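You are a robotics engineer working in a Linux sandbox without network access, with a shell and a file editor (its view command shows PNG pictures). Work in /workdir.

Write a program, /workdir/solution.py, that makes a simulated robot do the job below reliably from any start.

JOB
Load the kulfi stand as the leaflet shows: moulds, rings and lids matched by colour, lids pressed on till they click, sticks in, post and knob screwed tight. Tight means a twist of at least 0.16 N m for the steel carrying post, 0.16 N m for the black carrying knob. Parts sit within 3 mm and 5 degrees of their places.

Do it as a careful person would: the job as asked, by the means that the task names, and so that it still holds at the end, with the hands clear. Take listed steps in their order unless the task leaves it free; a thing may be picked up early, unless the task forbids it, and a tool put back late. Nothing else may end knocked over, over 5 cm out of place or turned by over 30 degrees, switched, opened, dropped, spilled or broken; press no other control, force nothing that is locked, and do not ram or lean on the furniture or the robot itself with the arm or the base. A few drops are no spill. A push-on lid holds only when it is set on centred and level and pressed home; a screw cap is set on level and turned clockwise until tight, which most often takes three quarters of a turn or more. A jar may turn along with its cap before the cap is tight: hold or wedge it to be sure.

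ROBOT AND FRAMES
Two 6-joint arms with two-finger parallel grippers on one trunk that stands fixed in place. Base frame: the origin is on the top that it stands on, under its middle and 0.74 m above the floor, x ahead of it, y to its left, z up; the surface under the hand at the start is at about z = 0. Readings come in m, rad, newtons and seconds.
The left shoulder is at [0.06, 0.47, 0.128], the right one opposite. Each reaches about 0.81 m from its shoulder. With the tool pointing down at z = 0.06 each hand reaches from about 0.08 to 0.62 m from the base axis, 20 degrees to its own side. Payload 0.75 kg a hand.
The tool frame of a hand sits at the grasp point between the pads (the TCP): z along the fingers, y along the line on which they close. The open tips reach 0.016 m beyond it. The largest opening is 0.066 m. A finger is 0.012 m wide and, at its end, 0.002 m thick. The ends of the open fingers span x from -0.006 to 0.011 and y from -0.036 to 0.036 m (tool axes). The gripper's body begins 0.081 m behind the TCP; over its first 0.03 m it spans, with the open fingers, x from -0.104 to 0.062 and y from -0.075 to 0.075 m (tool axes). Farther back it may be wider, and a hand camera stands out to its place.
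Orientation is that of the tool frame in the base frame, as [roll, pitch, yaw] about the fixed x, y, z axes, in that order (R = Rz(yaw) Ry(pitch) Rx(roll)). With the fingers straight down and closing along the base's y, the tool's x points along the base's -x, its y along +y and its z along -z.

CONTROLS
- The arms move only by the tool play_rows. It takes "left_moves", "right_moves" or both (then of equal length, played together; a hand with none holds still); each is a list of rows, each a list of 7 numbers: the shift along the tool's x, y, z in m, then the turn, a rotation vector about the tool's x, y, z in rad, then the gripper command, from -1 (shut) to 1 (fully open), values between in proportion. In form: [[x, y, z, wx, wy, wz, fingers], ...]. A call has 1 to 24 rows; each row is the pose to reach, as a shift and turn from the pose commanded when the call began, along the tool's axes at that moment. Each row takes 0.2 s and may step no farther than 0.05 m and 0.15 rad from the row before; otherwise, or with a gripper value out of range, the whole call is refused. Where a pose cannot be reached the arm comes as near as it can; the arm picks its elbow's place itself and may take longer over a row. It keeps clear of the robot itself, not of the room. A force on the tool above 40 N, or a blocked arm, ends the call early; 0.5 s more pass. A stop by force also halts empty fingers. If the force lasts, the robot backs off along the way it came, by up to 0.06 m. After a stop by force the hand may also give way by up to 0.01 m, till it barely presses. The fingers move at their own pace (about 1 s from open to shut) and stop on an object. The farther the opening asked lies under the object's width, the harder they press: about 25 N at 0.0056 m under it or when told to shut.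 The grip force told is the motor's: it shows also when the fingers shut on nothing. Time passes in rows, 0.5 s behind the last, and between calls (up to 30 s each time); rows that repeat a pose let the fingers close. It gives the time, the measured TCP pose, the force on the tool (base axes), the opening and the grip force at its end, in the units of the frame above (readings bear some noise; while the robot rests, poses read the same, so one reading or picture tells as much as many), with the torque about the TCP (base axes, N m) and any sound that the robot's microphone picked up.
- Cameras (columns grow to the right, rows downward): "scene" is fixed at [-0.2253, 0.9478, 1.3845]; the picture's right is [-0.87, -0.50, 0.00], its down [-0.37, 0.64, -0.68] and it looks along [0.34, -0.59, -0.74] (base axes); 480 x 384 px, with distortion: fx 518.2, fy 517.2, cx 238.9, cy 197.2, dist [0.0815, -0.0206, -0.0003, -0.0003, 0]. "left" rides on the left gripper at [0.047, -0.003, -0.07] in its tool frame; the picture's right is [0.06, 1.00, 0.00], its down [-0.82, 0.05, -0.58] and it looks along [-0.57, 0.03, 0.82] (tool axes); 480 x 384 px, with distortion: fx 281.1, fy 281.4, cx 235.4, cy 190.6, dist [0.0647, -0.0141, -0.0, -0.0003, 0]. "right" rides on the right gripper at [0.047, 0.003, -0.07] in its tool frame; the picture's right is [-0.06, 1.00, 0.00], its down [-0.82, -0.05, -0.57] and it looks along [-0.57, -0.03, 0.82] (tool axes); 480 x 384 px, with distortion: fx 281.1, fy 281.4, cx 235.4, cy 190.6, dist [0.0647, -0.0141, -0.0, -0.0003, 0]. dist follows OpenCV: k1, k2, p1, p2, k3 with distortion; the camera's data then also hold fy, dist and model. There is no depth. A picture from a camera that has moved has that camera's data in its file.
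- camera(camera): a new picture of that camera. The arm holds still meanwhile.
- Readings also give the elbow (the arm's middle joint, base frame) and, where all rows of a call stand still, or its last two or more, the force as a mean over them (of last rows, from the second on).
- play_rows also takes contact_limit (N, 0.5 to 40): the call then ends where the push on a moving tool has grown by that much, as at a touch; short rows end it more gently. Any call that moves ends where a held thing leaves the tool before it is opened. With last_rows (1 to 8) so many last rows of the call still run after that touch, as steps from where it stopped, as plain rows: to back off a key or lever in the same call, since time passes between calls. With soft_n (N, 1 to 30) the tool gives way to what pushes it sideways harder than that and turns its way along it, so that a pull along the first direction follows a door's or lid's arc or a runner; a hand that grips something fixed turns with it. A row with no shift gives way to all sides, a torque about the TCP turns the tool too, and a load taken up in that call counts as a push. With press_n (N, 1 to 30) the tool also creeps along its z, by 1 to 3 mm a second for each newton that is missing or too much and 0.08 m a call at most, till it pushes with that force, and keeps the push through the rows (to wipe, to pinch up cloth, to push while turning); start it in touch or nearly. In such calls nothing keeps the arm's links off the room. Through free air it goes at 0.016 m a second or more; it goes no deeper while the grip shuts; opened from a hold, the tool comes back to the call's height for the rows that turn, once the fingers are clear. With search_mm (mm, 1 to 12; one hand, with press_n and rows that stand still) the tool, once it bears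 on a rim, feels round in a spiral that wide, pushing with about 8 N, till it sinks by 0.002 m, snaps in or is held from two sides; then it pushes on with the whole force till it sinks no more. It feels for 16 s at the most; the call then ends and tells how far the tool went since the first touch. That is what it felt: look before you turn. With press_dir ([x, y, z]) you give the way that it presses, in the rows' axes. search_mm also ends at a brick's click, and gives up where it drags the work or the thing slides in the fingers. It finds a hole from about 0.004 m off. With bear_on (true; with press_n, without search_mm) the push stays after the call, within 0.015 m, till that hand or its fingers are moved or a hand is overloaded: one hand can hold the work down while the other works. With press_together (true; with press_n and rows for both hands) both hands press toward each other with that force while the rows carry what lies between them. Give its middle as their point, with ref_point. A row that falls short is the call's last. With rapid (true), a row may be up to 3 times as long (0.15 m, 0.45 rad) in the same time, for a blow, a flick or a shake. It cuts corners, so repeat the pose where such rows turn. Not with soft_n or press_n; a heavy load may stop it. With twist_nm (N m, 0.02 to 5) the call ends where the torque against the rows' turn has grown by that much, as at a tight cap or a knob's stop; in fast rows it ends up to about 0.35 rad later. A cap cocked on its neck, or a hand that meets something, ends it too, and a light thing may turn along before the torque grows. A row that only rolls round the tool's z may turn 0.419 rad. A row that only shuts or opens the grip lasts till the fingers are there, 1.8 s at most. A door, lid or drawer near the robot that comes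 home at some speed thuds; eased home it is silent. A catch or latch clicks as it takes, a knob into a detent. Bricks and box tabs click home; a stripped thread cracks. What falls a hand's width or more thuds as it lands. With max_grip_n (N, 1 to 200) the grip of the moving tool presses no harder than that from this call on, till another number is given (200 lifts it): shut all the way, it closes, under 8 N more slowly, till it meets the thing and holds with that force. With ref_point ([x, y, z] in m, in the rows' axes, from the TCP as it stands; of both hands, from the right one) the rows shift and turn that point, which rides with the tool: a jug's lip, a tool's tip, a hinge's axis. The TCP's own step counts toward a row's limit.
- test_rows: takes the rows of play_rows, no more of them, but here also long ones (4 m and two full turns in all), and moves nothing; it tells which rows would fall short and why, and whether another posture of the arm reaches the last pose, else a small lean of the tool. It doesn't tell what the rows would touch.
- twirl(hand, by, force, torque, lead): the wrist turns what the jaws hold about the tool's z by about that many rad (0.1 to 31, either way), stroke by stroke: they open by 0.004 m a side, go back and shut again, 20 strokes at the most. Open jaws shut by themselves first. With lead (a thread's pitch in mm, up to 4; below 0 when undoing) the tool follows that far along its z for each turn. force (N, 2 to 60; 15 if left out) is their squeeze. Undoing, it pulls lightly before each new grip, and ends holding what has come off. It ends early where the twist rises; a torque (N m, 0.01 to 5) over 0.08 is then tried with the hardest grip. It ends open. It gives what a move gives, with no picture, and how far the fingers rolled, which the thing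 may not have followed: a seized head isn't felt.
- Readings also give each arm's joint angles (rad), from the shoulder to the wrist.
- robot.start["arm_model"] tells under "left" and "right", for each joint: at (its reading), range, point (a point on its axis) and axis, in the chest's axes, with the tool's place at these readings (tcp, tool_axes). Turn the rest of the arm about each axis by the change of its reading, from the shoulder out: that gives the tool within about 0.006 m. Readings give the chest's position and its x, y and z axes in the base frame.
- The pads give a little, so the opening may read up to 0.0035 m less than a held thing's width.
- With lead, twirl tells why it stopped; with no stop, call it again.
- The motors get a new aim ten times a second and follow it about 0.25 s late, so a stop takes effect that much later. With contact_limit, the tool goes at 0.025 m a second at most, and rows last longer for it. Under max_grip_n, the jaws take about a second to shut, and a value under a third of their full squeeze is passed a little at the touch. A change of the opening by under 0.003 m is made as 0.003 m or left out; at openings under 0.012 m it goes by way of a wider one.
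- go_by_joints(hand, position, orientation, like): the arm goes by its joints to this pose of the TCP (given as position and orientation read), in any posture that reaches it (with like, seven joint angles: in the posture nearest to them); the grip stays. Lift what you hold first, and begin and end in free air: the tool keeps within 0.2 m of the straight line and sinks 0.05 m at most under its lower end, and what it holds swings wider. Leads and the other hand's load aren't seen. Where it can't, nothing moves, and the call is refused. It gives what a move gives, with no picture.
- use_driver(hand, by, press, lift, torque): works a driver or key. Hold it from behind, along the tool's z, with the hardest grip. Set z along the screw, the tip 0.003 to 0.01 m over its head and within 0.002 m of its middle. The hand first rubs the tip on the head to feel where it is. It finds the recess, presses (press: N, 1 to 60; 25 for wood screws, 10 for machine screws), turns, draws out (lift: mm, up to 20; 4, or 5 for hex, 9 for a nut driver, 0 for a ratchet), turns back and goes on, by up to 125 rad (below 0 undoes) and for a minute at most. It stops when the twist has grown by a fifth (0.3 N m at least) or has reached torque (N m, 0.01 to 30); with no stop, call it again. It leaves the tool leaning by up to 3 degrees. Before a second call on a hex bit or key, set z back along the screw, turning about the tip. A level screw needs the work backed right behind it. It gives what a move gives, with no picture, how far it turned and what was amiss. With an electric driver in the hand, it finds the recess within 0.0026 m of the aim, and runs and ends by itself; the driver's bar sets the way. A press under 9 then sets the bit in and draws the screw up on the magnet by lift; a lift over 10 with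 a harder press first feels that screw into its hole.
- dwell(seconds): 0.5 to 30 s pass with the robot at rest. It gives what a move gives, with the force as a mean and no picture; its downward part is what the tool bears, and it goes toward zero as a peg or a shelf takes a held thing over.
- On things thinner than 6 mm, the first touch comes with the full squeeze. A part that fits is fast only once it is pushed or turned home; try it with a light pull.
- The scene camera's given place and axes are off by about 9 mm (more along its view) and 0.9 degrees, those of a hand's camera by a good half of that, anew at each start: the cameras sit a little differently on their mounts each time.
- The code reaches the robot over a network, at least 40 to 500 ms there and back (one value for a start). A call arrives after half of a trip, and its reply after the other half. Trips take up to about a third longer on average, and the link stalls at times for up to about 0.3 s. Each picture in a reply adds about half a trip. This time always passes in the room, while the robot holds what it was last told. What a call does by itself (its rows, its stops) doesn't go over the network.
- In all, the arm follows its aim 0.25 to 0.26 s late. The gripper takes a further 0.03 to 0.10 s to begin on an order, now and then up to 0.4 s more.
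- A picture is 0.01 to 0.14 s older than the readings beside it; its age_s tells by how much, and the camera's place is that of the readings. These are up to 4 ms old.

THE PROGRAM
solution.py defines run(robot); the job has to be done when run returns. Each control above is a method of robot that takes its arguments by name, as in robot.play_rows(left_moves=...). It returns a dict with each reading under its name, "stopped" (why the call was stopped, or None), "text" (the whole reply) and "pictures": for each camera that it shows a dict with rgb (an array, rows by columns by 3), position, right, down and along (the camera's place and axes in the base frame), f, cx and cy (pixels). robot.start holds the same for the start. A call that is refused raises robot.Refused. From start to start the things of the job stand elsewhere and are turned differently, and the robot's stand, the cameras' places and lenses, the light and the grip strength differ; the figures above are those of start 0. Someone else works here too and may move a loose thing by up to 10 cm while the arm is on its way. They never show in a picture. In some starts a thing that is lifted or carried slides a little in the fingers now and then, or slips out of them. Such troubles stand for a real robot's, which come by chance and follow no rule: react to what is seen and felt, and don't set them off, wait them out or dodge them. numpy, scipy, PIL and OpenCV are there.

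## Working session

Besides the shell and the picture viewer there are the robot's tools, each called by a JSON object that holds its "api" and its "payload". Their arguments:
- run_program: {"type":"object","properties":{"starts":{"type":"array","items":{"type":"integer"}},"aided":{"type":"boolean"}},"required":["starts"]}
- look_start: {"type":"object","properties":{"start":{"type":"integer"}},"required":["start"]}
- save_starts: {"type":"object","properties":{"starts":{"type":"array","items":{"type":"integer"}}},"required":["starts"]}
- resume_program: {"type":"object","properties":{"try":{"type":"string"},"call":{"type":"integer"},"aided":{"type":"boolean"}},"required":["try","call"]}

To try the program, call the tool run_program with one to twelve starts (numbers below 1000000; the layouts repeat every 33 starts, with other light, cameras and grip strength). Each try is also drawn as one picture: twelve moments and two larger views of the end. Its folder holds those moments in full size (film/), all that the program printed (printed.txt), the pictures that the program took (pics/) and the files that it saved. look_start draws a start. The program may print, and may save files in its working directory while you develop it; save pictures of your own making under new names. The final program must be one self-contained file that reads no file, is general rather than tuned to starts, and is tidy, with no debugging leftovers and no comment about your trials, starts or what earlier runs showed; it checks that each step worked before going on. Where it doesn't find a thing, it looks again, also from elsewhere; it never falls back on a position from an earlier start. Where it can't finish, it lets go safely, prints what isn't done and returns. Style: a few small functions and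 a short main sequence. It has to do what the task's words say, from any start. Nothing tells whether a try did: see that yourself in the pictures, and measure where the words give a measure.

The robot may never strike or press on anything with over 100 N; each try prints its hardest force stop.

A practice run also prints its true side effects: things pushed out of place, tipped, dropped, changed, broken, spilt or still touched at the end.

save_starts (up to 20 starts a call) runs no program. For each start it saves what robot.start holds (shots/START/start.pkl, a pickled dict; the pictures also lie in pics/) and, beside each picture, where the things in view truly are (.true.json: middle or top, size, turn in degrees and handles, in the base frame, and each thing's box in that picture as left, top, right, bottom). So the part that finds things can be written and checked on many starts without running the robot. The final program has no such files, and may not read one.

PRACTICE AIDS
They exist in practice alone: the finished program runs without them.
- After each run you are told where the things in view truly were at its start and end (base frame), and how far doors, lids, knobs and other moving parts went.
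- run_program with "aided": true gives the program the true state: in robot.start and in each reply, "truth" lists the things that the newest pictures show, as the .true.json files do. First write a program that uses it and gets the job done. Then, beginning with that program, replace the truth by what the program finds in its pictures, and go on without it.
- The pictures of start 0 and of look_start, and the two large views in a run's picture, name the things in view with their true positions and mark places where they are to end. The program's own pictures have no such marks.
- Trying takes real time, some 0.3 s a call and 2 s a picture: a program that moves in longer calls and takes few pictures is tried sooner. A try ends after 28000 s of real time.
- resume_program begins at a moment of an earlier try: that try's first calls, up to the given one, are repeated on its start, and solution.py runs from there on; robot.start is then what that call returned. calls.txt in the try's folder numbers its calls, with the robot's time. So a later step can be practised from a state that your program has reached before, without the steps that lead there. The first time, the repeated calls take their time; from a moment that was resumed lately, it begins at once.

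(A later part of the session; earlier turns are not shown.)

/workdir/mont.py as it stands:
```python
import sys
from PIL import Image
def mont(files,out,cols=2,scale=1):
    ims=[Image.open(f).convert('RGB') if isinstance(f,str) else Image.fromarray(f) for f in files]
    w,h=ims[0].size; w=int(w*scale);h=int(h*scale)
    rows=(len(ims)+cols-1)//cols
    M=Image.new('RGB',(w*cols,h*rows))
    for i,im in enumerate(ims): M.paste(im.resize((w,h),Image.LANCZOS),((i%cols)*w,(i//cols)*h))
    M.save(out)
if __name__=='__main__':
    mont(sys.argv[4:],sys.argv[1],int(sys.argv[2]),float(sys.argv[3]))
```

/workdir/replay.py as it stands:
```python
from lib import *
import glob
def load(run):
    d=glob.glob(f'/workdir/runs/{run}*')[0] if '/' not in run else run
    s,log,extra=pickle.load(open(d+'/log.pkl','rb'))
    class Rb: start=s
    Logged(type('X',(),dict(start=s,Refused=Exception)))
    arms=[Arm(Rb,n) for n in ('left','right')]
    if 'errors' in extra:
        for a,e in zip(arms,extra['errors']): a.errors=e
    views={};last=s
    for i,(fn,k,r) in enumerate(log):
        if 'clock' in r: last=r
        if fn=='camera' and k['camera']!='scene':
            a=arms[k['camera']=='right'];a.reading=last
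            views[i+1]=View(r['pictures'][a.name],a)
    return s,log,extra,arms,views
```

```bash
cd /workdir; cat src/c_vis.py src/d_stand.py
```

```text
# ---------------------------------------------------------------- pictures and outlines

TABLE_COLOUR = np.array([160.0, 126.0, 114.0])
PAINTS = {  # hue from, to; saturation from, to; brightness from, to; after white balance on the table
    "red": (-14, 10, 0.52, 1, 35, 999),
    "orange": (12, 30, 0.70, 1, 75, 999),
    "yellow": (33, 58, 0.60, 1, 50, 999),
    "green": (80, 155, 0.36, 1, 25, 999),
    "blue": (198, 238, 0.40, 1, 30, 999),
    "purple": (255, 305, 0.32, 1, 28, 999),
    "kulfi": (29, 52, 0.30, 0.60, 70, 999),
    "white": (-50, 310, 0, 0.20, 115, 999),
    "black": (-50, 310, 0, 0.40, 0, 58),
    "grey": (-50, 310, 0, 0.17, 0, 120),
    "steel": (-50, 310, 0, 0.21, 62, 999),
    "wood": (18, 36, 0.45, 0.75, 55, 190),
    "table": (-2, 22, 0.20, 0.40, 85, 215),
}
FINGER_OUTLINE = np.array([(10, -1.2, 15), (-3, -1.2, 15), (-25, -1, -60), (-25, 100, -60), (3, 100, 15), (3, 32, 15)]) * 1e-3


def camera_pose(picture):
    axes = np.transpose([picture["right"], picture["down"], picture["along"]])
    return pose(picture["position"], Rotation.from_matrix(axes).as_rotvec())


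def sample(image, pixels, outside=0):
    pixels = np.asarray(pixels, np.float32)
    return cv2.remap(image, pixels[..., 0], pixels[..., 1], cv2.INTER_LINEAR, borderValue=outside)


class View:
    """A hand camera's picture, with the camera's true pose."""

    def __init__(self, picture, arm):
        self.arm, self.lens, self.q = arm, picture, arm.joints()
        self.given = inv(arm.forward(self.q)[0]) @ camera_pose(picture)
        self.width = float(arm.value("width"))
        self.update()
        self.rgb = cv2.GaussianBlur(picture["rgb"].astype(np.float32), (0, 0), 0.7)
        self.rgb *= self.white_balance()
        self.hsv = cv2.cvtColor(self.rgb, cv2.COLOR_RGB2HSV)
        self.hsv[..., 0] = (self.hsv[..., 0] + 50) % 360 - 50
        self.masks = {}
        self.clear = self.beside_fingers()

    def update(self):
        """Takes the poses of tool and camera from the arm's calibration as it stands now."""
        T, self.jacobian = self.arm.forward(self.q + self.arm.errors[:6])
        self.tool = T @ self.given @ inv(self.arm.mount)
        self.camera = T @ self.given @ twist(self.arm.errors[6:])

    def white_balance(self):
        """Channel gains that give the table its usual colour; kept from earlier where little table shows."""
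        pixels = self.rgb[::4, ::4].reshape(-1, 3) + 1
        tint, usual = np.log(pixels[:, ::2] / pixels[:, 1:2]), np.log(TABLE_COLOUR[::2] / TABLE_COLOUR[1])
        centre = usual if self.arm.balance is None else usual - np.log(self.arm.balance[::2] / self.arm.balance[1])
        for spread in (0.14, 0.1, 0.07, 0.05) if self.arm.balance is None else (0.05,):
            table = (norm(tint - centre) < spread) & (pixels[:, 1] > 60)
            centre = np.median(tint[table], axis=0) if table.any() else centre
        if table.mean() > 0.15:
            self.arm.balance = (TABLE_COLOUR / np.median(pixels[table], axis=0)).astype(np.float32)
        return 1.0 if self.arm.balance is None else self.arm.balance

    def beside_fingers(self):
        """1 where the picture is not taken up by the fingers."""
        clear = np.ones(self.rgb.shape[:2], np.float32)
        for side in (-1, 1):
            corners = self.project(apply(self.tool, (FINGER_OUTLINE + [0, self.width / 2, 0]) * [1, side, 1]))
            cv2.fillPoly(clear, [np.round(corners).astype(np.int32)], 0)
        return clear

    def mask(self, *paints):
        for paint in paints:
            if paint not in self.masks:
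                low, high = np.reshape(PAINTS[paint], (3, 2)).T
                self.masks[paint] = ((self.hsv >= low) & (self.hsv <= high)).all(axis=2).astype(np.float32)
        return np.maximum.reduce([self.masks[paint] for paint in paints]) * self.clear

    def project(self, points):
        local = (np.asarray(points) - self.camera[:3, 3]) @ self.camera[:3, :3]
        flat = local[..., :2] / np.maximum(local[..., 2:], 1e-3)
        r2, lens = np.minimum((flat ** 2).sum(-1, keepdims=True), 2.0), self.lens
        flat = flat * (1 + lens["dist"][0] * r2 + lens["dist"][1] * r2 ** 2)
        return flat * [lens["f"], lens["fy"]] + [lens["cx"], lens["cy"]]

    def edges(self, mask, pixels, normals, span):
        """Where the mask's colour ends along each normal, to a fraction of a pixel; and which were found."""
        steps = np.arange(-span - 6, span + 6.1, 0.5)
        line = pixels[:, None] + normals[:, None] * steps[:, None]
        rgb, inside, clear = sample(self.rgb, line), sample(mask, line), sample(self.clear, line) > 0.99

        def at(values, offset):
            return values[:, 12 + offset:len(steps) - 12 + offset]

        before, slope, after = (norm(at(rgb, i + 1) - at(rgb, i - 1)) for i in (-1, 0, 1))
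        score = slope * (slope >= before) * (slope >= after) * at(clear, -5) * at(clear, 5)
        score *= np.maximum.reduce([at(inside, -3), at(inside, -5), 0.7 * at(inside, -8), 0.5 * at(inside, -12)])
        score *= (1 - np.minimum(at(inside, 3), at(inside, 6))) * np.exp(-0.5 * (steps[12:-12] / span) ** 2)
        best = np.arange(len(score)), score.argmax(axis=1)
        a, b, c = before[best], slope[best], after[best]
        offset = steps[best[1] + 12] + 0.25 * (a - c) / np.minimum(a - 2 * b + c, -1e-6)
        found = score[best] > 2.5
        return pixels + normals * np.where(found, offset, 0)[:, None], found


class Cone:
    """A round piece of a thing: radii r0 and r1 at heights z0 and z1 of the thing's frame; or such a hole."""

    def __init__(self, paints, z0, r0, z1, r1, hole=False, at=(0, 0, 0)):
        self.paints, self.z0, self.r0, self.z1, self.r1, self.hole, self.at = paints, z0, r0, z1, r1, hole, np.array(at)

    def outline(self, eye):
        """Points of the outline as seen from eye, the direction it runs in, and the way out of the material."""
        eye, slope = eye - self.at, (self.r1 - self.r0) / (self.z1 - self.z0)
        out = heading(np.linspace(0, 2 * np.pi, 48, endpoint=False))
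        level = self.r0 + slope * (eye[2] - self.z0)
        low = ((out @ eye > level) != self.hole) == (eye[2] > (self.z0 + self.z1) / 2)
        points = out * np.where(low, self.r0, self.r1)[:, None] + np.outer(np.where(low, self.z0, self.z1), UP)
        along = np.cross(UP, out)
        if not self.hole and norm(eye[:2]) > abs(level):
            share = np.linspace(0, 1, int((self.z1 - self.z0) / 0.003) + 2)[1:-1, None]
            for sign in (-1, 1):
                way = heading(np.arctan2(eye[1], eye[0]) + sign * np.arccos(level / norm(eye[:2])))
                a, b = way * self.r0 + UP * self.z0, way * self.r1 + UP * self.z1
                points, out = np.vstack([points, a + share * (b - a)]), np.vstack([out, 0 * share + way])
                along = np.vstack([along, 0 * share + unit(b - a)])
        return points + self.at, along, (slope * UP - out if self.hole else out - slope * UP)

    def covers(self, eye, points):
        """Which of the lines of sight to the points pass through this piece."""
        share = np.linspace(0, 1, 12)[:, None]
        far = (self.z0 + share * (self.z1 - self.z0) - eye[2]) / (points[:, 2] - eye[2] + 1e-9)
        across = (eye - self.at)[:2] + far[..., None] * (points - eye)[:, :2]
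        return (norm(across) < self.r0 + share * (self.r1 - self.r0) - 1e-4).any(axis=0)


def trace(view, shape, T, span):
    """Pairs the shape's outline with edges in the picture: model points, edge pixels, normals, share found."""
    eye, pieces, shown = apply(inv(T), view.camera[:3, 3]), [], 0
    for cone in shape:
        points, along, out = cone.outline(eye)
        bare = np.ones(len(points), bool)
        for other in shape:
            if other is not cone and other.paints == cone.paints and not (other.hole or cone.hole):
                bare &= ~other.covers(eye, points)
        if not bare.any():
            continue
        points, along, out = points[bare], along[bare], out[bare]
        pixels = view.project(apply(T, points))
        normals = unit(view.project(apply(T, points + 1e-5 * along)) - pixels)[:, ::-1] * [1, -1]
        normals *= np.sign(((view.project(apply(T, points + 1e-5 * out)) - pixels) * normals).sum(1))[:, None]
        edge, found = view.edges(view.mask(*cone.paints), pixels, normals, span)
        shown += int((sample(view.clear, pixels[None]) > 0.99).sum())
        pieces.append((points[found], edge[found], normals[found]))
    return (*(np.concatenate(x) for x in zip(*pieces)), shown)


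class Fit:
    """A shape's pose fitted to its outline in some views. play: how far each freedom may give, turning about pivot."""

    def __init__(self, views, shape, T, play, spans=(8, 5, 3, 2), pivot=0.0):
        play, x = np.maximum(play, 1e-7), np.zeros(6)
        before, after = T @ pose(pivot * UP), pose(-pivot * UP)

        def misses(x):
            S = before @ twist(x) @ after
            return np.concatenate([((view.project(apply(S, points)) - edge) * normals).sum(1)
                                   for view, (points, edge, normals, _) in zip(views, traces)])

        for span in spans:
            traces = [trace(view, shape, before @ twist(x) @ after, span) for view in views]
            for scale in (span / 2, span / 4, span / 5):
                miss = misses(x)
                J = np.transpose([(misses(x + d) - miss) / 1e-6 for d in 1e-6 * np.eye(6)])
                weight = 1 / (1 + (miss / scale) ** 2)
                self.information = J.T @ (J * weight[:, None])
                x = x - np.linalg.solve(self.information + np.diag(play ** -2.0), J.T @ (miss * weight) + x / play ** 2)
        self.pose, self.change = before @ twist(x) @ after, x
        self.count = int((np.abs(misses(x)) < 0.4 * spans[-1]).sum())
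        self.share = self.count / max(1, sum(t[3] for t in traces))

# ---------------------------------------------------------------- the stand and the calibration

RING_SPREAD, RING_TOP = 0.068, 0.047
RING_PLACES = dict(zip(COLOURS, RING_SPREAD * heading(np.arange(6) * np.pi / 3)))
RINGS = [Cone((colour,), RING_TOP - 0.0074, r0, RING_TOP, r1, hole, at) for colour, at in RING_PLACES.items()
         for r0, r1, hole in ((0.0248, 0.0248, False), (0.0177, 0.0183, True))]
ERROR_SIZES = np.r_[0.025, 0.01, 0.01, 0.06, 0.04, 0.07, [0.007] * 3, [0.01] * 3]
CELL = 0.003


def floor_grid(centre, half, height):
    """A level square of points, CELL apart, indexed by x and then y."""
    steps = np.arange(-half, half + 1e-9, CELL)
    return np.stack(np.meshgrid(steps + centre[0], steps + centre[1], [height], indexing="ij"), axis=-1)[:, :, 0]


def band(inner, outer):
    """A kernel that averages over the ring between two radii."""
    steps = np.arange(-int(outer / CELL), int(outer / CELL) + 1) * CELL
    radius = np.hypot(*np.meshgrid(steps, steps))
    kernel = ((radius >= inner) & (radius <= outer)).astype(np.float32)
    return kernel / kernel.sum()


def spot_stand(view, near, half):
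    """The stand's rough pose in one view, from the pattern of its coloured rings; or None."""
    grid = floor_grid(near, half + 0.1, RING_TOP - 0.003)
    pixels, rings = view.project(grid), []
    for colour in COLOURS:
        flat = sample(view.mask(colour), pixels)
        rings.append(cv2.filter2D(flat, -1, band(0.017, 0.026)) - 0.3 * cv2.filter2D(flat, -1, band(0, 0.012)))
    slack = [cv2.dilate(ring, np.ones((5, 5))) + 0.2 * ring for ring in rings]
    best = (0, None, None)
    for yaw in np.radians(np.arange(0, 360, 5)):
        cells = np.round(RING_SPREAD * heading(yaw + np.arange(6) * np.pi / 3)[:, :2] / CELL).astype(int)
        total = sum(np.roll(ring, -cell, axis=(0, 1)) for ring, cell in zip(slack, cells))[33:-33, 33:-33]
        if total.max() > best[0]:
            middle = np.add(np.unravel_index(total.argmax(), total.shape), 33)
            best = total.max(), pose(grid[tuple(middle)] * [1, 1, 0], (0, 0, yaw)), middle + cells
    if best[0] < 2:
        return None
    model, seen = [], []
    for ring, (i, j), place in zip(rings, best[2], RING_PLACES.values()):
        patch = ring[i - 4:i + 5, j - 4:j + 5]
        if patch.max() > 0.4:
            model.append(place + grid[0, 0, 2] * UP)
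            seen.append(pixels[i - 4:i + 5, j - 4:j + 5][np.unravel_index(patch.argmax(), patch.shape)])
    if len(seen) < 3:
        return None
    play = np.r_[0.03, 0.03, 0.015, 0.06, 0.06, 0.2] / 2
    x = least_squares(lambda x: np.r_[(view.project(apply(best[1] @ twist(x), model)) - seen).ravel(), x / play],
                      np.zeros(6), loss="soft_l1", f_scale=2, x_scale=play).x
    return best[1] @ twist(x)


def sight_stand(view, near, half):
    """The empty stand fitted in one view with all six freedoms, or None."""
    rough = spot_stand(view, near, half)
    if rough is not None:
        fit = Fit([view], RINGS, rough, np.r_[[0.03] * 3, [0.15] * 3], spans=(6, 5, 4, 3, 2))
        if fit.count > 170 and fit.share > 0.5:
            return fit
    return None


def motion_of(T, point):
    """Turns a small shift of a point and turn about it, in base axes, into a twist of the frame T."""
    R, lever = T[:3, :3].T, np.cross(np.eye(3), T[:3, 3] - point).T
    return np.block([[R, R @ lever], [np.zeros((3, 3)), R]])


def adjust(arms, sightings):
    """Fits the arms' errors and the stand's place to the sightings; gives the stand's pose and each misfit."""
    noise = np.diag(np.r_[[0.0004] * 3, [0.001] * 3] ** 2)
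    prior = np.r_[np.tile(ERROR_SIZES, len(arms)), 1, 1, 1] ** -2.0
    first = sightings[0][1].pose
    stand = pose(first[:3, 3] * [1, 1, 0], (0, 0, np.arctan2(first[1, 0], first[0, 0])))
    for round_ in range(12):
        H, misfits = np.diag(prior), []
        gradient = prior * np.r_[np.concatenate([arm.errors for arm in arms]), 0, 0, 0]
        for view, fit, seen in sightings:
            view.update()
            J, first_column = np.zeros((6, len(prior))), 12 * arms.index(view.arm)
            J[:, first_column:first_column + 6] = motion_of(stand, view.tool[:3, 3]) @ view.jacobian
            J[:, first_column + 6:first_column + 12] = motion_of(seen, np.zeros(3))
            J[[0, 1, 5], [-3, -2, -1]] = -1
            weight = inv(0.25 * inv(fit.information) + noise)
            miss = untwist(inv(stand) @ view.camera @ seen)
            misfits.append(np.sqrt(miss @ weight @ miss))
            weight /= 1 + (misfits[-1] / 5) ** 2 * (round_ > 2)
            H, gradient = H + J.T @ weight @ J, gradient + J.T @ weight @ miss
        step = -np.linalg.solve(H, gradient)
        for arm, change in zip(arms, step[:-3].reshape(-1, 12)):
            arm.errors = arm.errors + change
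        stand = stand @ pose((step[-3], step[-2], 0), (0, 0, step[-1]))
    return stand, np.array(misfits)


def eye_on(arm, point, distance, yaw, lean, roll=0.0, ray=(-0.24, 0, 0.97)):
    """The tool pose whose camera sees the point along that ray (tool axes), yaw counted from the shoulder."""
    T = tool_pose((0, 0, 0), arm.bearing(point) + yaw, lean, roll)
    return shifted(T, point - apply(T, arm.mount[:3, 3] + distance * np.array(ray)))


def park(arm):
    place = arm.shoulder * [1, 1, 0] + [0.3, 0.04 * arm.side, 0.27]
    arm.go(tool_pose(place, arm.bearing(place), 0.15))


def find_stand(arm):
    """Looks over the middle of the table until the stand shows."""
    for x, y in ((0.33, 0), (0.25, 0.08), (0.41, 0.08), (0.41, -0.08), (0.25, -0.08), (0.17, 0)):
        arm.go(eye_on(arm, np.array([x, y, 0.0]), 0.42, 0, 0.3))
        view = arm.look()
        fit = sight_stand(view, (x, y), 0.2)
        if fit:
            return view, fit, inv(view.camera) @ fit.pose
    raise Trouble("the stand is nowhere to be seen")


def calibration_poses(arm, centre):
    """Views of the stand from wrist postures that differ as much as the reach allows."""
    for yaw, lean, roll in ((0, 0.75, 0), (0.6, 0.5, 0.3), (1.4, 0.3, 0.1), (0.7, 0.2, -0.35), (0, -0.25, 0),
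                            (-0.7, 0.2, 0.35), (-1.4, 0.3, -0.1), (-0.6, 0.5, -0.3), (0, 0.3, 0)):
        for extra, distance in itertools.product(np.arange(0, 0.7, 0.07), (0.25, 0.29, 0.33, 0.38)):
            T = eye_on(arm, centre + RING_TOP * UP, distance, yaw, lean, roll)
            T = pose(centre) @ pose(turn=-extra * heading(arm.bearing(centre) + np.pi / 2)) @ pose(-centre) @ T
            if T[2, 3] > 0.185 and arm.stretch(T) < REACH - 0.005 and arm.solve(T) is not None:
                yield T
                break


def calibrate(arms):
    """Calibrates both arms on the stand and gives the stand's pose."""
    sightings = []
    park(arms[1])
    for arm in arms:
        sightings.append(find_stand(arm))
        stand, misfit = adjust(arms, sightings)
        for T in calibration_poses(arm, stand[:3, 3]):
            arm.go(T)
            view = arm.look()
            fit = sight_stand(view, stand[:2, 3], 0.07)
            if fit:
                sightings.append((view, fit, inv(view.camera) @ fit.pose))
                stand, misfit = adjust(arms, sightings)
            note("calib", arm.name, fit and (fit.count, round(fit.share, 2)), stand[:2, 3], misfit.round(1))
        park(arm)
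    return stand
```

```bash
cd /workdir; cat src/e_parts.py src/f_plan.py src/g_work.py src/dev.py
```

```text
# ---------------------------------------------------------------- the parts and how to find them

def turned(paints, *profile):
    """The cones of a round thing, from its heights and radii in mm."""
    profile = np.array(profile) * 1e-3
    return [Cone(paints, *a, *b) for a, b in zip(profile, profile[1:])]


class Part:
    """A round part; its frame is at the middle of its foot. A probe: a height, two radii, paints, and if they show there."""

    usual_lean = 0.2

    def __init__(self, name, host=None, seat=(0, 0, 0)):
        self.name, self.host, self.seat = name, host, pose(seat)
        self.found, self.done = None, False

    @property
    def pose(self):
        return self.host.pose @ self.seat if self.done else self.found

    def point(self, height):
        return apply(self.pose, height * UP)


class Stand(Part):
    height, radius = 0.05, 0.098

    def __init__(self, found):
        super().__init__("stand")
        self.found = found


class Mould(Part):
    height, radius, grip, width, depth = 0.095, 0.0215, 0.078, 0.0415, 0.05

    def __init__(self, colour, stand):
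        super().__init__(colour + " mould", stand, RING_PLACES[colour] + 0.0085 * UP)
        self.colour, paints = colour, (colour,)
        self.shape = turned(paints, (0, 13), (72, 21.15), (95, 21.05))
        self.shape.append(Cone(paints, 0.0867, 0.0197, 0.095, 0.0195, hole=True))
        self.probes = [(0.091, 0.006, 0.013, ("kulfi",), True), (0.098, 0.018, 0.0225, paints, True),
                       (0.055, 0, 0.013, (colour, "kulfi"), True)]


class Lid(Part):
    height, radius, grip, width, depth = 0.014, 0.0245, 0.011, 0.049, 0.02

    def __init__(self, mould):
        super().__init__(mould.colour + " lid", mould, 0.085 * UP)
        self.colour, paints = mould.colour, (mould.colour,)
        self.shape = turned(paints, (0, 24.2), (14, 24.5))
        self.probes = [(0.01, 0.014, 0.022, paints, True), (0.012, 0.007, 0.014, paints, True),
                       (0.01, 0.03, 0.036, paints, False)]


class Stick(Part):
    height, radius, grip, width, depth = 0.089, 0.0075, 0.073, 0.0128, 0.06

    def __init__(self, lid):
        super().__init__(lid.colour + " mould's stick", lid, -0.038 * UP)
        self.shape = turned(("white",), (52, 7.5), (56, 7.5), (56.1, 6.4), (86, 6.4), (89, 4.5))
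        self.probes = [(0.091, 0, 0.004, ("white",), True), (0.065, 0, 0.004, ("white",), True),
                       (0.078, 0.018, 0.024, ("white",), False), (0.026, 0.012, 0.024, ("wood",), True)]


class Post(Part):
    height, radius, grip, width, depth, usual_lean = 0.119, 0.0135, 0.094, 0.027, 0.025, 0.0

    def __init__(self, stand):
        super().__init__("post", stand, 0.0524 * UP)
        self.shape = turned(("steel",), (104.5, 13.2), (105, 13.2))
        self.probes = [(0.111, 0, 0.011, ("steel",), True), (0.111, 0.019, 0.025, ("steel",), False),
                       (0.026, 0.015, 0.03, ("wood",), True), (0.026, 0.056, 0.065, ("wood",), False)]


class Knob(Part):
    height, radius, grip, width, depth, usual_lean = 0.022, 0.017, 0.013, 0.033, 0.02, 0.0

    def __init__(self, post):
        super().__init__("knob", post, 0.105 * UP)
        self.shape = turned(("black", "grey"), (0, 16.5), (22, 16.5))
        self.probes = [(0.018, 0, 0.015, ("black", "grey"), True), (0.015, 0.026, 0.033, ("table", "wood"), True),
                       (0.015, 0.024, 0.03, ("black", "grey"), False)]


def likely_places(part, views, centre, half):
    """The places where the views best match the part's probes, with their scores, best first."""
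    floor, total, seen = floor_grid(centre, half, 0), 0, 0
    for view in views:
        match, shown = 1, 1
        for height, inner, outer, paints, wanted in part.probes:
            pixels = view.project(floor + height * UP)
            share = cv2.filter2D(sample(view.mask(*paints), pixels), -1, band(inner, outer))
            match, shown = match * (share if wanted else 1 - share), shown * sample(view.clear, pixels)
        weight = cv2.erode(shown, np.ones((9, 9))) * norm(floor - view.camera[:3, 3]) ** -4
        total, seen = total + weight * match, seen + weight
    score = (total / (seen + 8)).astype(np.float32)
    peaks = (score == cv2.dilate(score, np.ones((15, 15)))) & (score > 0.05)
    order = np.argsort(-score[peaks])
    return list(zip(floor[peaks][order], score[peaks][order]))


# ---------------------------------------------------------------- room for the hand

PAD = np.array([0.003, 0.0, 0.008])  # the point between the pads that is set on a part's axis
BACK = pose((0, 0, -0.06))  # from a grasp to the look before it
FIXTURES = [(-0.01, 0, 0.06, 0.5)]  # the camera mast: x, y, radius, top


def hand_points(opening):
    """Points on the fingers and on the gripper's body, in the tool frame."""
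    share = np.linspace(0, 1, 12)[:, None, None]
    tip = np.array([(x, y, 0.016) for x in (-0.004, 0.009) for y in (0, 0.003)])
    root = np.array([(x, y, -0.081) for x in (-0.03, 0.035) for y in (0.004, 0.042)])
    finger = (tip + share * (root - tip)).reshape(-1, 3) + [0, opening / 2, 0]
    across = np.linspace(-0.075, 0.075, 13)
    body = [(x, y, -0.081) for x in np.linspace(-0.104, 0.062, 14) for y in across]
    flank = [(0.062, y, z) for z in (-0.096, -0.111) for y in across]
    camera = [(x, y, -0.066) for x in (0.04, 0.056) for y in (-0.012, 0, 0.012)]
    return np.vstack([finger, finger * [1, -1, 1], body, flank, camera])


def clearance(points, obstacles):
    """The least distance from points to upright cylinders."""
    gap = norm(points[:, None, :2] - obstacles[:, :2]) - obstacles[:, 2]
    return float(np.maximum(gap, points[:, None, 2] - obstacles[:, 3]).min())


def hold(part, lean):
    """The part's pose in the tool frame when it is gripped with that lean."""
    return inv(tool_pose(part.grip * UP, 0, lean) @ pose(-PAD))


def holding(place, yaw, held):
    """The tool pose that has the held part at that place."""
    return place @ pose(turn=(0, 0, yaw - np.arctan2(place[1, 0], place[0, 0]))) @ inv(held)


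def stance(arm, part, place, held, obstacles, opening):
    """The best way to turn the hand for taking or leaving the part at that place: its cost and yaw."""
    best, points = (np.inf, None), hand_points(opening)
    for turn in sorted(np.arange(-2.4, 2.5, 0.3), key=abs):
        if 0.3 * abs(turn) > best[0]:
            break
        yaw = arm.bearing(place[:3, 3]) + turn
        T = holding(place, yaw, held)
        poses = [T, shifted(T, part.depth * UP), T @ BACK]
        if max(arm.stretch(S) for S in poses) > REACH - 0.006 or not all(map(arm.roomy, poses)):
            continue
        q = arm.solve(T)
        if q is None or any(arm.solve(S, q) is None for S in poses[1:]):
            continue
        swept = np.vstack([apply(T @ pose((0, 0, -back)), points) for back in (0, 0.02, 0.04, 0.06)])
        room = min(clearance(swept, obstacles), apply(T, points[96:])[:, 2].min() - 0.004)
        cost = 0.3 * abs(turn) + 2 * max(0, 0.3 - abs(q[4])) + 60 * max(0, 0.012 - room) + 600 * max(0, 0.003 - room)
        if cost < best[0]:
            best = cost, yaw
    return best


def hover(arm, T, points, height):
    """T raised till the points are that high, and tilted if the arm cannot reach it otherwise."""
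    foot, axis = apply(T, points[apply(T, points)[:, 2].argmin()]), heading(arm.bearing(T[:3, 3]) - np.pi / 2)
    for tilt in sorted(np.arange(-0.8, 1.0, 0.06), key=abs):
        S = pose(foot, tilt * axis) @ pose(-foot) @ T
        S = shifted(S, max(0.0, height - apply(S, points)[:, 2].min()) * UP)
        if arm.stretch(S) < REACH and arm.roomy(S) and arm.solve(S) is not None:
            return S
    raise Trouble(f"the {arm.name} arm cannot reach over there")


def crossing(arm, start, goal, points, height, splits=2):
    """A swing from joints to joints, bent upward where it would dip."""
    path = arm.swing(goal, start)
    poses = [arm.forward(q + arm.errors[:6])[0] for q in path]
    if splits and min(apply(T, points)[:, 2].min() for T in poses) < height - 0.01:
        middle = arm.solve(hover(arm, poses[len(poses) // 2], points, height + 0.005))
        return crossing(arm, start, middle, points, height, splits - 1) + crossing(arm, middle, goal, points, height, splits - 1)
    return path


def travel(arm, T, height, load=()):
    """Goes to T by way of a height that clears everything; load: the points of what the hand holds."""
    points, path = np.vstack([hand_points(arm.opening), *load]), [arm.joints()]
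    if apply(arm.tool(), points)[:, 2].min() < height - 0.01:
        path += arm.line(hover(arm, arm.tool(), points, height), 0.03) or []
    above = hover(arm, T, points, height)
    path += crossing(arm, path[-1], arm.solve(above), points, height)
    down = [] if np.allclose(above, T) else arm.line(T, 0.025, path[-1])
    if arm.follow(None if down is None else path[1:] + down):
        raise Trouble(f"the {arm.name} hand met something")


# ---------------------------------------------------------------- the table and what stands on it

class Table:
    """The stand, the parts, and where they were last seen."""

    def __init__(self, arms):
        self.left, self.right = self.arms = arms
        self.stand = Stand(calibrate(arms))
        self.moulds = [Mould(colour, self.stand) for colour in COLOURS]
        self.lids = [Lid(mould) for mould in self.moulds]
        self.sticks = [Stick(lid) for lid in self.lids]
        self.post = Post(self.stand)
        self.knob = Knob(self.post)
        self.parts = [*self.moulds, *self.lids, *self.sticks, self.post, self.knob]
        self.blocks = {}

    def arm_for(self, part):
        return self.right if isinstance(part, (Lid, Stick)) else self.left

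    def obstacles(self, *but):
        things = [thing for thing in (self.stand, *self.parts) if thing.pose is not None and thing not in but]
        feet = [(*arm.shoulder[:2], radius, top) for arm in self.arms for radius, top in ((0.1, 0.025), (0.065, 0.16))]
        return np.vstack([FIXTURES, feet, *self.blocks.values(),
                          [(*thing.point(thing.height)[:2], thing.radius, thing.point(thing.height)[2]) for thing in things]])

    def safe_height(self):
        return max([0.125] + [part.point(part.height)[2] for part in self.parts if part.done]) + 0.025

    def survey(self, arm):
        """Looks over the arm's half of the table and notes where its parts and the wooden blocks stand."""
        views = []
        for radius, bearings in ((0.17, (1.8, 1.1, 0.4)), (0.36, (0.1, 0.65, 1.2, 1.7)), (0.54, (1.35, 0.85, 0.35))):
            for bearing in bearings:
                spot = arm.shoulder * [1, 1, 0] + radius * heading(-arm.side * bearing)
                arm.go(eye_on(arm, spot, 0.38, 0, (radius - 0.45) * 0.9))
                views.append(arm.look())
        centre = (0.25, 0.25 * arm.side)
        wanted = [part for part in self.parts if self.arm_for(part) is arm and not part.done]
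        sticks = [part for part in wanted if isinstance(part, Stick)]
        for group in [[part] for part in wanted if part not in sticks] + [sticks] * bool(sticks):
            places = likely_places(group[0], views, centre, 0.39)
            note("survey", group[0].name, [(p[:2].round(3), round(float(s), 2)) for p, s in places[:len(group) + 1]])
            for part, (place, score) in zip(group, places):
                part.found = pose(place)
        grid = floor_grid(centre, 0.39, 0.028)[::4, ::4]
        wood, shown = (sum(sample(image(view), view.project(grid)) for view in views)
                       for image in (lambda view: view.mask("wood"), lambda view: view.clear))
        self.blocks[arm.name] = np.array([(x, y, 0.01, 0.032) for x, y, _ in grid[wood > 0.5 * shown + 0.2]]).reshape(-1, 4)
        return views


def body_points(part, held):
    rim = part.radius * heading(np.arange(8) * np.pi / 4)
    return apply(held, np.vstack([rim, rim + part.height * UP, (0, 0, 0)]))


def plan(table, arm, part):
    """The lean that suits both the taking and the leaving of the part; gives the hold and the two yaws."""
    best, seat = (np.inf,), part.host.pose @ part.seat
    for lean in sorted(np.arange(0, 1.05, 0.05), key=lambda lean: abs(lean - part.usual_lean)):
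        held, cost = hold(part, lean), 1.5 * abs(lean - part.usual_lean)
        if cost < best[0]:
            leave = stance(arm, part, seat, held, table.obstacles(part, part.host), part.width + 0.01)
            if cost + leave[0] < best[0]:
                take = stance(arm, part, part.pose, held, table.obstacles(part), min(WIDEST, part.width + 0.02))
                best = min(best, (cost + leave[0] + take[0], held, take[1], leave[1], lean), key=lambda choice: choice[0])
    if len(best) == 1:
        raise Trouble(f"the {part.name} is out of reach")
    note("plan", part.name, "cost", best[0], "lean", best[4], "turns", best[2] - arm.bearing(part.pose[:3, 3]), best[3] - arm.bearing(seat[:3, 3]))
    return best[1:4]


def measure(part, views, play=(0.004, 0.004, 0.003, 0, 0, 0), spans=(12, 8, 5, 3, 2)):
    fit = Fit(views, part.shape, part.pose, np.array(play), spans, part.grip)
    note("measure", part.name, fit.count, round(fit.share, 2), (fit.change * 1e3).round(1), fit.pose[:3, 3])
    return fit


def in_hand(part, view, held):
    fit = Fit([view], part.shape, view.tool @ held, np.array([0.004, 0.001, 0.004, 0.02, 0.08, 0]), (16, 10, 6, 4, 3), part.grip)
    note("in hand", part.name, fit.count, round(fit.share, 2), (fit.change * 1e3).round(1), "w", view.width)
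    return inv(view.tool) @ fit.pose


def overview(arm, point, height, ray=(-0.24, 0, 0.97), lean=0.0, turn=0.0, load=()):
    """A pose from which the point shows along that ray, with the hand and its load above that height."""
    points = np.vstack([hand_points(arm.opening), *load])
    for change in sorted(np.arange(-0.7, 0.9, 0.07), key=abs):
        T = eye_on(arm, point, 0.16, turn, lean + change, ray=ray)
        back = -T[:3, :3] @ ray
        T = shifted(T, back * max(0.0, height - apply(T, points)[:, 2].min()) / max(back[2], 0.1))
        if arm.stretch(T) < REACH - 0.005 and arm.roomy(T) and arm.solve(T) is not None:
            return T
    raise Trouble(f"the {arm.name} arm cannot look there")


def fetch(table, arm, part):
    arm.opening = min(WIDEST, part.width + 0.02)
    travel(arm, overview(arm, part.point(part.grip), table.safe_height()), table.safe_height())
    far = arm.look()
    part.found = measure(part, [far], (0.01, 0.01, 0.003, 0, 0, 0)).pose
    held, yaw, leave = plan(table, arm, part)
    travel(arm, holding(part.pose, yaw, held) @ BACK, table.safe_height())
    part.found = measure(part, [arm.look()]).pose
    T = holding(part.pose, yaw, held)
    arm.move(T @ pose((0, 0, -0.025)))
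    note("pre", arm.settle(T @ pose((0, 0, -0.025)), PAD, 0.0015) * 1e3)
    arm.move(T, 0.008)
    note("at", arm.settle(T, PAD, 0.0015, 2) * 1e3)
    held = inv(arm.tool()) @ part.pose @ pose(turn=(0, 0, yaw))
    note("grip", arm.set_fingers(0), arm.value("finger_force"))
    arm.move(shifted(arm.tool(), part.depth * UP), 0.012)
    return in_hand(part, arm.look(), held), leave

import pickle, time, os
np.set_printoptions(precision=4, suppress=True, linewidth=220)
NOTES = []
class Logged:
    def __init__(s, robot):
        s.r = robot; s.start = robot.start; s.Refused = robot.Refused; s.log = []; Logged.me = s
    def __getattr__(s, fn):
        def f(**k):
            r = getattr(s.r, fn)(**k)
            s.log.append((fn, k, r))
            extra = {a: b for a, b in r.items() if not (a in s.start or a in ('taken', 'truth') or 'joints allow' in a or 'mean force' in a or 'stops so far' in a or a.startswith('stopped'))}
            if extra or r['stopped']: note('  !', fn, r['stopped'], extra)
            return r
        return f
def note(*a):
    NOTES.append('%4d ' % len(Logged.me.log) + ' '.join(str(round(x, 4) if isinstance(x, float) else x) for x in a))
def dump(**extra):
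    open('notes.txt', 'w').write('\n'.join(NOTES) + '\n')
    pickle.dump((Logged.me.start, Logged.me.log, extra), open('log.pkl', 'wb'))
def truth_of(name):
    for fn, k, r in Logged.me.log[::-1] + [(0, 0, Logged.me.start)]:
        if 'truth' in r: return [t for t in r['truth'] if name in t['name']]

def checkpoint(name, table):
    note('CHECKPOINT', name)
    things = [table.stand] + table.parts
    pickle.dump(dict(calls=len(Logged.me.log), start={k: v for k, v in Logged.me.start.items()}, blocks=table.blocks,
        arms=[(a.errors, a.aim, a.opening, a.balance, a.reading) for a in table.arms],
        things=[(t.found, t.done, t.seat) for t in things]), open(f'cp_{name}.pkl', 'wb'))
def restore(robot, path):
    global calibrate
    cp = pickle.load(open(path, 'rb'))
    robot.start = cp['start']; Logged.me.readings = [x[4] for x in cp['arms']]
    arms = [Arm(robot, n) for n in ('left', 'right')]
    for a, x in zip(arms, cp['arms']): a.errors, a.aim, a.opening, a.balance, a.reading = x
    keep, calibrate = calibrate, lambda arms: None
    table = Table(arms); calibrate = keep
    table.blocks = cp['blocks']
    for t, x in zip([table.stand] + table.parts, cp['things']):
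        t.found, t.done = x[:2]
        if t.done: t.seat = x[2]
    return table
```

```bash
cd /workdir; cat ex/m4.py ex/m5.py; cat chain.py; cat build.sh
```

```text
def stand_fit(table, view):
    shape = [c for c in RINGS]
    fit = Fit([view], shape, table.stand.pose, np.array([.004,.004,.003,.004,.004,.02]))
    note('stand', fit.count, round(fit.share,2), (fit.change*1e3).round(1), fit.pose[:3,3])
    table.stand.found = fit.pose
def run(robot):
    robot = Logged(robot)
    L, R = arms = [Arm(robot, n) for n in ('left', 'right')]
    try:
        table = Table(arms)
        table.survey(R); park(R); table.survey(L)
        checkpoint('surveyed', table)
        for part in sorted(table.moulds, key=lambda m: -norm((m.host.pose@m.seat)[:3,3]-L.shoulder)):
            held, yaw = fetch(table, L, part)
            seat = part.host.pose@part.seat
            T = holding(seat, yaw, held)
            travel(L, shifted(T, part.depth*UP), table.safe_height(), [body_points(part, held)])
            v = L.look(); held = in_hand(part, v, held); stand_fit(table, v)
            T = holding(part.host.pose@part.seat, yaw, held)
            note('above', L.settle(shifted(T, part.depth*UP), held[:3,3], 0.0015)*1e3)
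            L.move(shifted(T, 0.004*UP), 0.008)
            note('in', (T[:3,3]-L.tool()[:3,3])*1e3, L.value('contact_force'))
            L.look()
            L.set_fingers(part.width+0.01)
            L.move(L.tool()@BACK)
            part.done = True
            measure(part, [L.look()], (.004,.004,.004,.05,.05,0))
        checkpoint('moulds', table)
        park(L); robot.camera(camera='scene')
    finally:
        dump(errors=[a.errors for a in arms])
def run(robot):
    robot = Logged(robot)
    table = restore(robot, '/workdir/runs/010_start4/cp_moulds.pkl')
    L, R = arms = table.arms
    for m in table.moulds: m.seat[2,3]=0.0085
    try:
        park(L)
        for part in sorted(table.lids, key=lambda m: -norm((m.host.pose@m.seat)[:3,3]-R.shoulder))[:3]:
            held, yaw = fetch(table, R, part)
            load=[body_points(part, held)]; host=part.host
            T = holding(host.pose@part.seat, yaw, held)
            travel(R, overview(R, host.point(host.height), table.safe_height(), (-0.13,0,0.99), lean_of(T@np.diag([-1,1,-1,1])), yaw-R.bearing(T[:3,3]), load), table.safe_height(), load)
            v = R.look(); held = in_hand(part, v, held)
            f = measure(host, [v], (.004,.004,.002,0,0,0))
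            T = holding(f.pose@part.seat, yaw, held)
            R.move(shifted(T, 0.03*UP)); R.move(shifted(T, 0.014*UP),0.008)
            note('above', R.settle(shifted(T, 0.014*UP), held[:3,3], 0.0007)*1e3)
            v=R.look(); in_hand(part, v, held)
            R.move(T, 0.003)
            st=lambda: ((R.tool()@held)[:3,3]-(f.pose@part.seat)[:3,3])*1e3
            note('in', st(), R.value('contact_force'))
            for k in range(6):
                R.press(5, 3); note('press', 5*k+5, st(), R.value('contact_force'))
            v=R.look(); in_hand(part, v, held)
            R.press(-30); note('relaxed', st(), R.value('contact_force'))
            R.set_fingers(part.width+0.01)
            R.move(R.tool()@BACK)
            part.done = True
            measure(part, [R.look()], (.004,.004,.004,.05,.05,0))
    finally:
        dump(errors=[a.errors for a in arms])
from replay import *
import sys
def chain(run,name,lo,hi):
    s,log,extra,arms,V=load(run);a=arms[name=='right'];C=None
    for i,(fn,k,r) in enumerate(log):
        if fn=='play_rows' and name+'_moves' in k:
            a.reading=r;q=a.joints()
            if C is None or r['stopped'] or i+1==lo: C=a.forward(q)[0]
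            else: C=C@twist(np.array(k[name+'_moves'][-1][:6]))
            aim=q.copy()
            for _ in range(5):
                T,J=a.forward(aim);aim=aim+np.linalg.solve(J.T@J+1e-6*np.eye(6),J.T@np.r_[C[:3,3]-T[:3,3],untwist(C@inv(T))[3:]])
            if i+1==lo: q0=q
            if lo<=i+1<=hi: print(i+1,len(k[name+'_moves']),'aim',((aim-q0)*1e3).round(0),'q',((q-q0)*1e3).round(0),'tau',(a.forward(q)[1].T@np.r_[a.value('contact_force'),a.value('torque')]).round(1),(a.tool()[:3,3]*1e3).round(1))
if __name__=='__main__': chain(sys.argv[1],sys.argv[2],int(sys.argv[3]),int(sys.argv[4]))
#!/bin/bash
# usage: build.sh main.py
cd /workdir; cat src/[a-w]_*.py src/dev.py $1 > solution.py; cat src/[a-w]_*.py src/dev.py > lib.py; python3 -c "import solution"
```

```bash
cd /workdir; ls runs; cat replay.py show.py ov.py; grep -v calib runs/011*/notes.txt | head -100; python3 chain.py 011_start4 right 1 60 2>&1 | head -70
```

```text
003_start0
004_start0
004_start4
004_start7
005_start0
006_start0
007_start1
007_start15
007_start18
007_start24
007_start29
007_start9
008_start0
009_start0
010_start4
011_start4
012_start4
from lib import *
import glob
def load(run):
    d=glob.glob(f'/workdir/runs/{run}*')[0] if '/' not in run else run
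    s,log,extra=pickle.load(open(d+'/log.pkl','rb'))
    class Rb: start=s
    Logged(type('X',(),dict(start=s,Refused=Exception)))
    arms=[Arm(Rb,n) for n in ('left','right')]
    if 'errors' in extra:
        for a,e in zip(arms,extra['errors']): a.errors=e
    views={};last=s
    for i,(fn,k,r) in enumerate(log):
        if 'clock' in r: last=r
        if fn=='camera' and k['camera']!='scene':
            a=arms[k['camera']=='right'];a.reading=last
            views[i+1]=View(r['pictures'][a.name],a)
    return s,log,extra,arms,views
from replay import *
from mont import mont
import sys
run=sys.argv[1];s,log,extra,arms,V=load(run);ids=[int(x) for x in sys.argv[2].split(',')]
first=extra.get('first',0)
mont([V[i].lens['rgb'] if i in V else log[i-1][2]['pictures']['scene']['rgb'] for i in ids],'v/a.png',int(sys.argv[3]) if len(sys.argv)>3 else 3,float(sys.argv[4]) if len(sys.argv)>4 else 1)
from replay import *
from mont import mont
def overlay(v,shape,T,box=80,k=3,span=3,centre=None):
    im=cv2.resize(np.clip(v.rgb*1.2,0,255).astype(np.uint8),None,fx=k,fy=k,interpolation=cv2.INTER_CUBIC);eye=apply(inv(T),v.camera[:3,3])
    P=np.vstack([v.project(apply(T,c.outline(eye)[0])) for c in shape])
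    for p in P: cv2.circle(im,tuple(((p+.5)*k).astype(int).tolist()),1,(0,255,255),-1)
    for p in trace(v,shape,T,span)[1]: cv2.circle(im,tuple(((p+.5)*k).astype(int).tolist()),1,(255,0,255),-1)
    h=box;c=np.clip(((P.max(0)+P.min(0))/2 if centre is None else np.array(centre)).astype(int),h,[480-h,384-h])
    return im[(c[1]-h)*k:(c[1]+h)*k,(c[0]-h)*k:(c[0]+h)*k]
   3 measure orange lid 47 0.84 [-0.1  1.2 -0.5  0.  -0.   0. ] [ 0.2589 -0.1498 -0.0005]
   3 plan orange lid cost 0.5609 lean 0.35 turns -0.0 -0.0
   5 measure orange lid 55 0.98 [-0.4  0.1  0.8 -0.  -0.   0. ] [ 0.2585 -0.1498  0.0003]
   7 pre [-0.0471 -0.8569  0.86  ]
   8 at [0.9544 0.2461 1.1099]
   9 grip 0.0479 24.1
  11 in hand orange lid 38 0.97 [-0.7  1.4  0.4  0.8  5.3 -0. ] w 0.0479
  13 in hand orange lid 36 0.92 [-0.2  0.2  0.3  2.8  8.5 -0. ] w 0.0479
  13 measure orange mould 61 0.6 [-0.  -0.4 -1.5 -0.   0.  -0. ] [0.3192 0.1004 0.0071]
  20 above [ 0.6894  0.0628 -0.193 ]
  21 in hand orange lid 27 0.68 [  0.2  -0.2  -0.7   0.3 -17.7   0. ] w 0.0479
  22 in [-0.6628  1.9058  4.2771] [3.3 9.1 7. ]
  23 press 5 [-0.7051  1.9776  4.2305] [0.9 2.5 9. ]
  24   ! play_rows None {'heard': 'snap'}
  24 press 10 [-1.1401  0.7248  3.0527] [-2.6 -6.8 11.7]
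  25 press 15 [-0.6943 -0.4871 -5.9768] [-2.3 -1.6 13.5]
  26 press 20 [ -2.2426  -4.0329 -24.8674] [ 2.1  6.5 12.6]
  27 press 25 [ -2.9037  -4.2021 -25.8387] [-3.3 -3.7 14.3]
  28 press 30 [ -3.7462  -5.2975 -30.6947] [-1.9 -1.  19.3]
  29 in hand orange lid 2 0.06 [  1.8   0.7  -0.5   0.1 -11.7   0. ] w 0.0406
  30 relaxed [ -2.8243  -4.5161 -18.3363] [ 0.   0.3 -4. ]
  33 measure orange lid 46 0.82 [ 1.   1.3  1.  -4.8  8.2  0. ] [0.3182 0.0989 0.0946]
  35 measure purple lid 47 0.84 [-0.2  1.8  0.2  0.   0.   0. ] [ 0.1358 -0.1912  0.0002]
  35 plan purple lid cost 0.33 lean 0.3 turns -0.0 -0.6
  37 measure purple lid 51 0.91 [ 0.1  0.3  0.3 -0.  -0.   0. ] [ 0.1359 -0.1909  0.0005]
  39 pre [-1.0924 -0.7754  0.9271]
  40 at [-0.2569  0.8855  0.9951]
  41 grip 0.0479 24.0
  43 in hand purple lid 30 0.75 [  0.1   0.2   0.5   4.3 -11.4   0. ] w 0.0479
  45 in hand purple lid 38 0.97 [-0.6  0.1  0.8  0.3 31.1  0. ] w 0.0479
  45 measure purple mould 65 0.66 [ 0.6  0.8 -0.9  0.  -0.  -0. ] [0.2506 0.1003 0.0077]
  52 above [ 0.3386 -0.3528 -4.6151]
  53 in hand purple lid 29 0.74 [ -0.2  -0.1  -0.5   1.1 -39.3   0. ] w 0.0479
  54 in [1.3456 3.7474 7.4203] [ 3.  10.4  7.1]
  55 press 5 [0.4257 2.0588 4.0052] [1.9 5.4 7.5]
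  56   ! play_rows None {'heard': 'snap'}
  56 press 10 [-1.1362  1.1446  2.0341] [ 0.5 -0.6 11.5]
  57 press 15 [-2.0576  1.173   1.5808] [-1.9 -7.9 15.5]
  58 press 20 [ -4.7715  -1.5856 -20.4556] [ 4.1  7.5 12. ]
  59 press 25 [ -4.8101  -2.5563 -21.077 ] [-1.5 -5.2 16. ]
  60 press 30 [ -9.4456  -7.9761 -44.5755] [ 1.4  2.7 11.5]
  61 in hand purple lid 6 0.18 [ 2.5 -0.5  3.   2.9 -3.9  0. ] w 0.0378
  62 relaxed [ -3.3885  -4.9531 -16.6877] [ 0.6  2.5 -3.5]
  65 measure purple lid 43 0.77 [  0.9   0.9   2.   -1.8 -27.2  -0. ] [0.2499 0.1003 0.0956]
  67 measure blue lid 46 0.82 [-1.6  1.5 -0.5  0.  -0.   0. ] [ 0.1344 -0.3295 -0.0005]
  67 plan blue lid cost 0.7352 lean 0.25 turns -1.8 0.3
  69 measure blue lid 54 0.96 [-0.2  1.   1.5 -0.   0.   0. ] [ 0.1342 -0.3285  0.001 ]
  70   ! play_rows None {'right hand out of reach, approached as far as the arm can': "row 3 (row 3: the arm would meet the robot's body; short by 0.011 m and 0.0 rad)"}
  71   ! play_rows None {'right hand out of reach, approached as far as the arm can': "row 1 (row 1: the arm would meet the robot's body; short by 0.009 m and 0.017 rad)"}
  72   ! play_rows None {'right hand out of reach, approached as far as the arm can': "row 1 (row 1: the arm would meet the robot's body; short by 0.009 m and 0.017 rad)"}
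  73   ! play_rows None {'right hand out of reach, approached as far as the arm can': "row 1 (row 1: the arm would meet the robot's body; short by 0.009 m and 0.017 rad)"}
  74   ! play_rows None {'right hand out of reach, approached as far as the arm can': "row 1 (row 1: the arm would meet the robot's body; short by 0.009 m and 0.017 rad)"}
  75   ! play_rows None {'right hand out of reach, approached as far as the arm can': "row 1 (row 1: the arm would meet the robot's body; short by 0.009 m and 0.017 rad)"}
  75 pre [ 1.9745 -2.7247 -9.6627]
  76   ! play_rows None {'right hand out of reach, approached as far as the arm can': "row 2 (row 2: the arm would meet the robot's body; short by 0.007 m and 0.0 rad)"}
  77   ! play_rows None {'right hand out of reach, approached as far as the arm can': "row 1 (row 1: the arm would meet the robot's body; short by 0.03 m and 0.017 rad)"}
  78   ! play_rows None {'right hand out of reach, approached as far as the arm can': "row 1 (row 1: the arm would meet the robot's body; short by 0.031 m and 0.017 rad)"}
  78 at [  5.7716  -7.785  -30.9429]
  79 grip 0.0 17.6
  81 in hand blue lid 47 1.0 [ -1.   -2.8 -22.6 -12.9  24.1   0. ] w 0.0
  84 in hand blue lid 1 0.02 [-0.4  0.1 -0.1  0.2  1.3 -0. ] w 0.0
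  84 measure blue mould 56 0.62 [ 1.   1.5 -0.4 -0.   0.   0. ] [0.3512 0.0392 0.0083]
  91 above [ 0.6484 -0.7946 -1.6015]
  92 in hand blue lid 33 0.59 [  8.7  -0.4 -38.4  -1.3  69.8  -0. ] w 0.0
  93 in [ 0.1208  1.566  -0.322 ] [ 7.9 11.4  3. ]
  94 press 5 [ 0.3801 -1.8543 -4.0055] [4.2 6.9 1.6]
  95 press 10 [-0.3397 -5.9131 -9.0417] [-0.5 -1.8  1.3]
  96 press 15 [ -1.5043  -9.2472 -19.7069] [-1.9 -2.5  0.2]
  97 press 20 [ -1.0288 -12.867  -30.8428] [-0.9 -2.2  0.2]
  98 press 25 [ -2.5057 -17.5346 -41.856 ] [-2.1 -4.9  0.4]
  99 press 30 [ -1.7754 -18.8252 -47.5462] [-2.3 -4.3  5.2]
 100 in hand blue lid 26 0.67 [  18.6    3.2   -7.7   10.7 -106.7    0. ] w 0.0
 101 relaxed [-0.3733 -5.5004 -9.259 ] [ 0.6  0.3 -2.3]
 104 measure blue lid 10 0.18 [ -0.8   5.2  -6.2  15.3 -18.9  -0. ] [0.3527 0.0354 0.0876]
Traceback (most recent call last):
  File "/workdir/chain.py", line 15, in <module>
    if __name__=='__main__': chain(sys.argv[1],sys.argv[2],int(sys.argv[3]),int(sys.argv[4]))
                             ~~~~~^^^^^^^^^^^^^^^^^^^^^^^^^^^^^^^^^^^^^^^^^^^^^^^^^^^^^^^^^^^
  File "/workdir/chain.py", line 14, in chain
    if lo<=i+1<=hi: print(i+1,len(k[name+'_moves']),'aim',((aim-q0)*1e3).round(0),'q',((q-q0)*1e3).round(0),'tau',(a.forward(q)[1].T@np.r_[a.value('contact_force'),a.value('torque')]).round(1),(a.tool()[:3,3]*1e3).round(1))
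                                                                ^^
UnboundLocalError: cannot access local variable 'q0' where it is not associated with a value
```

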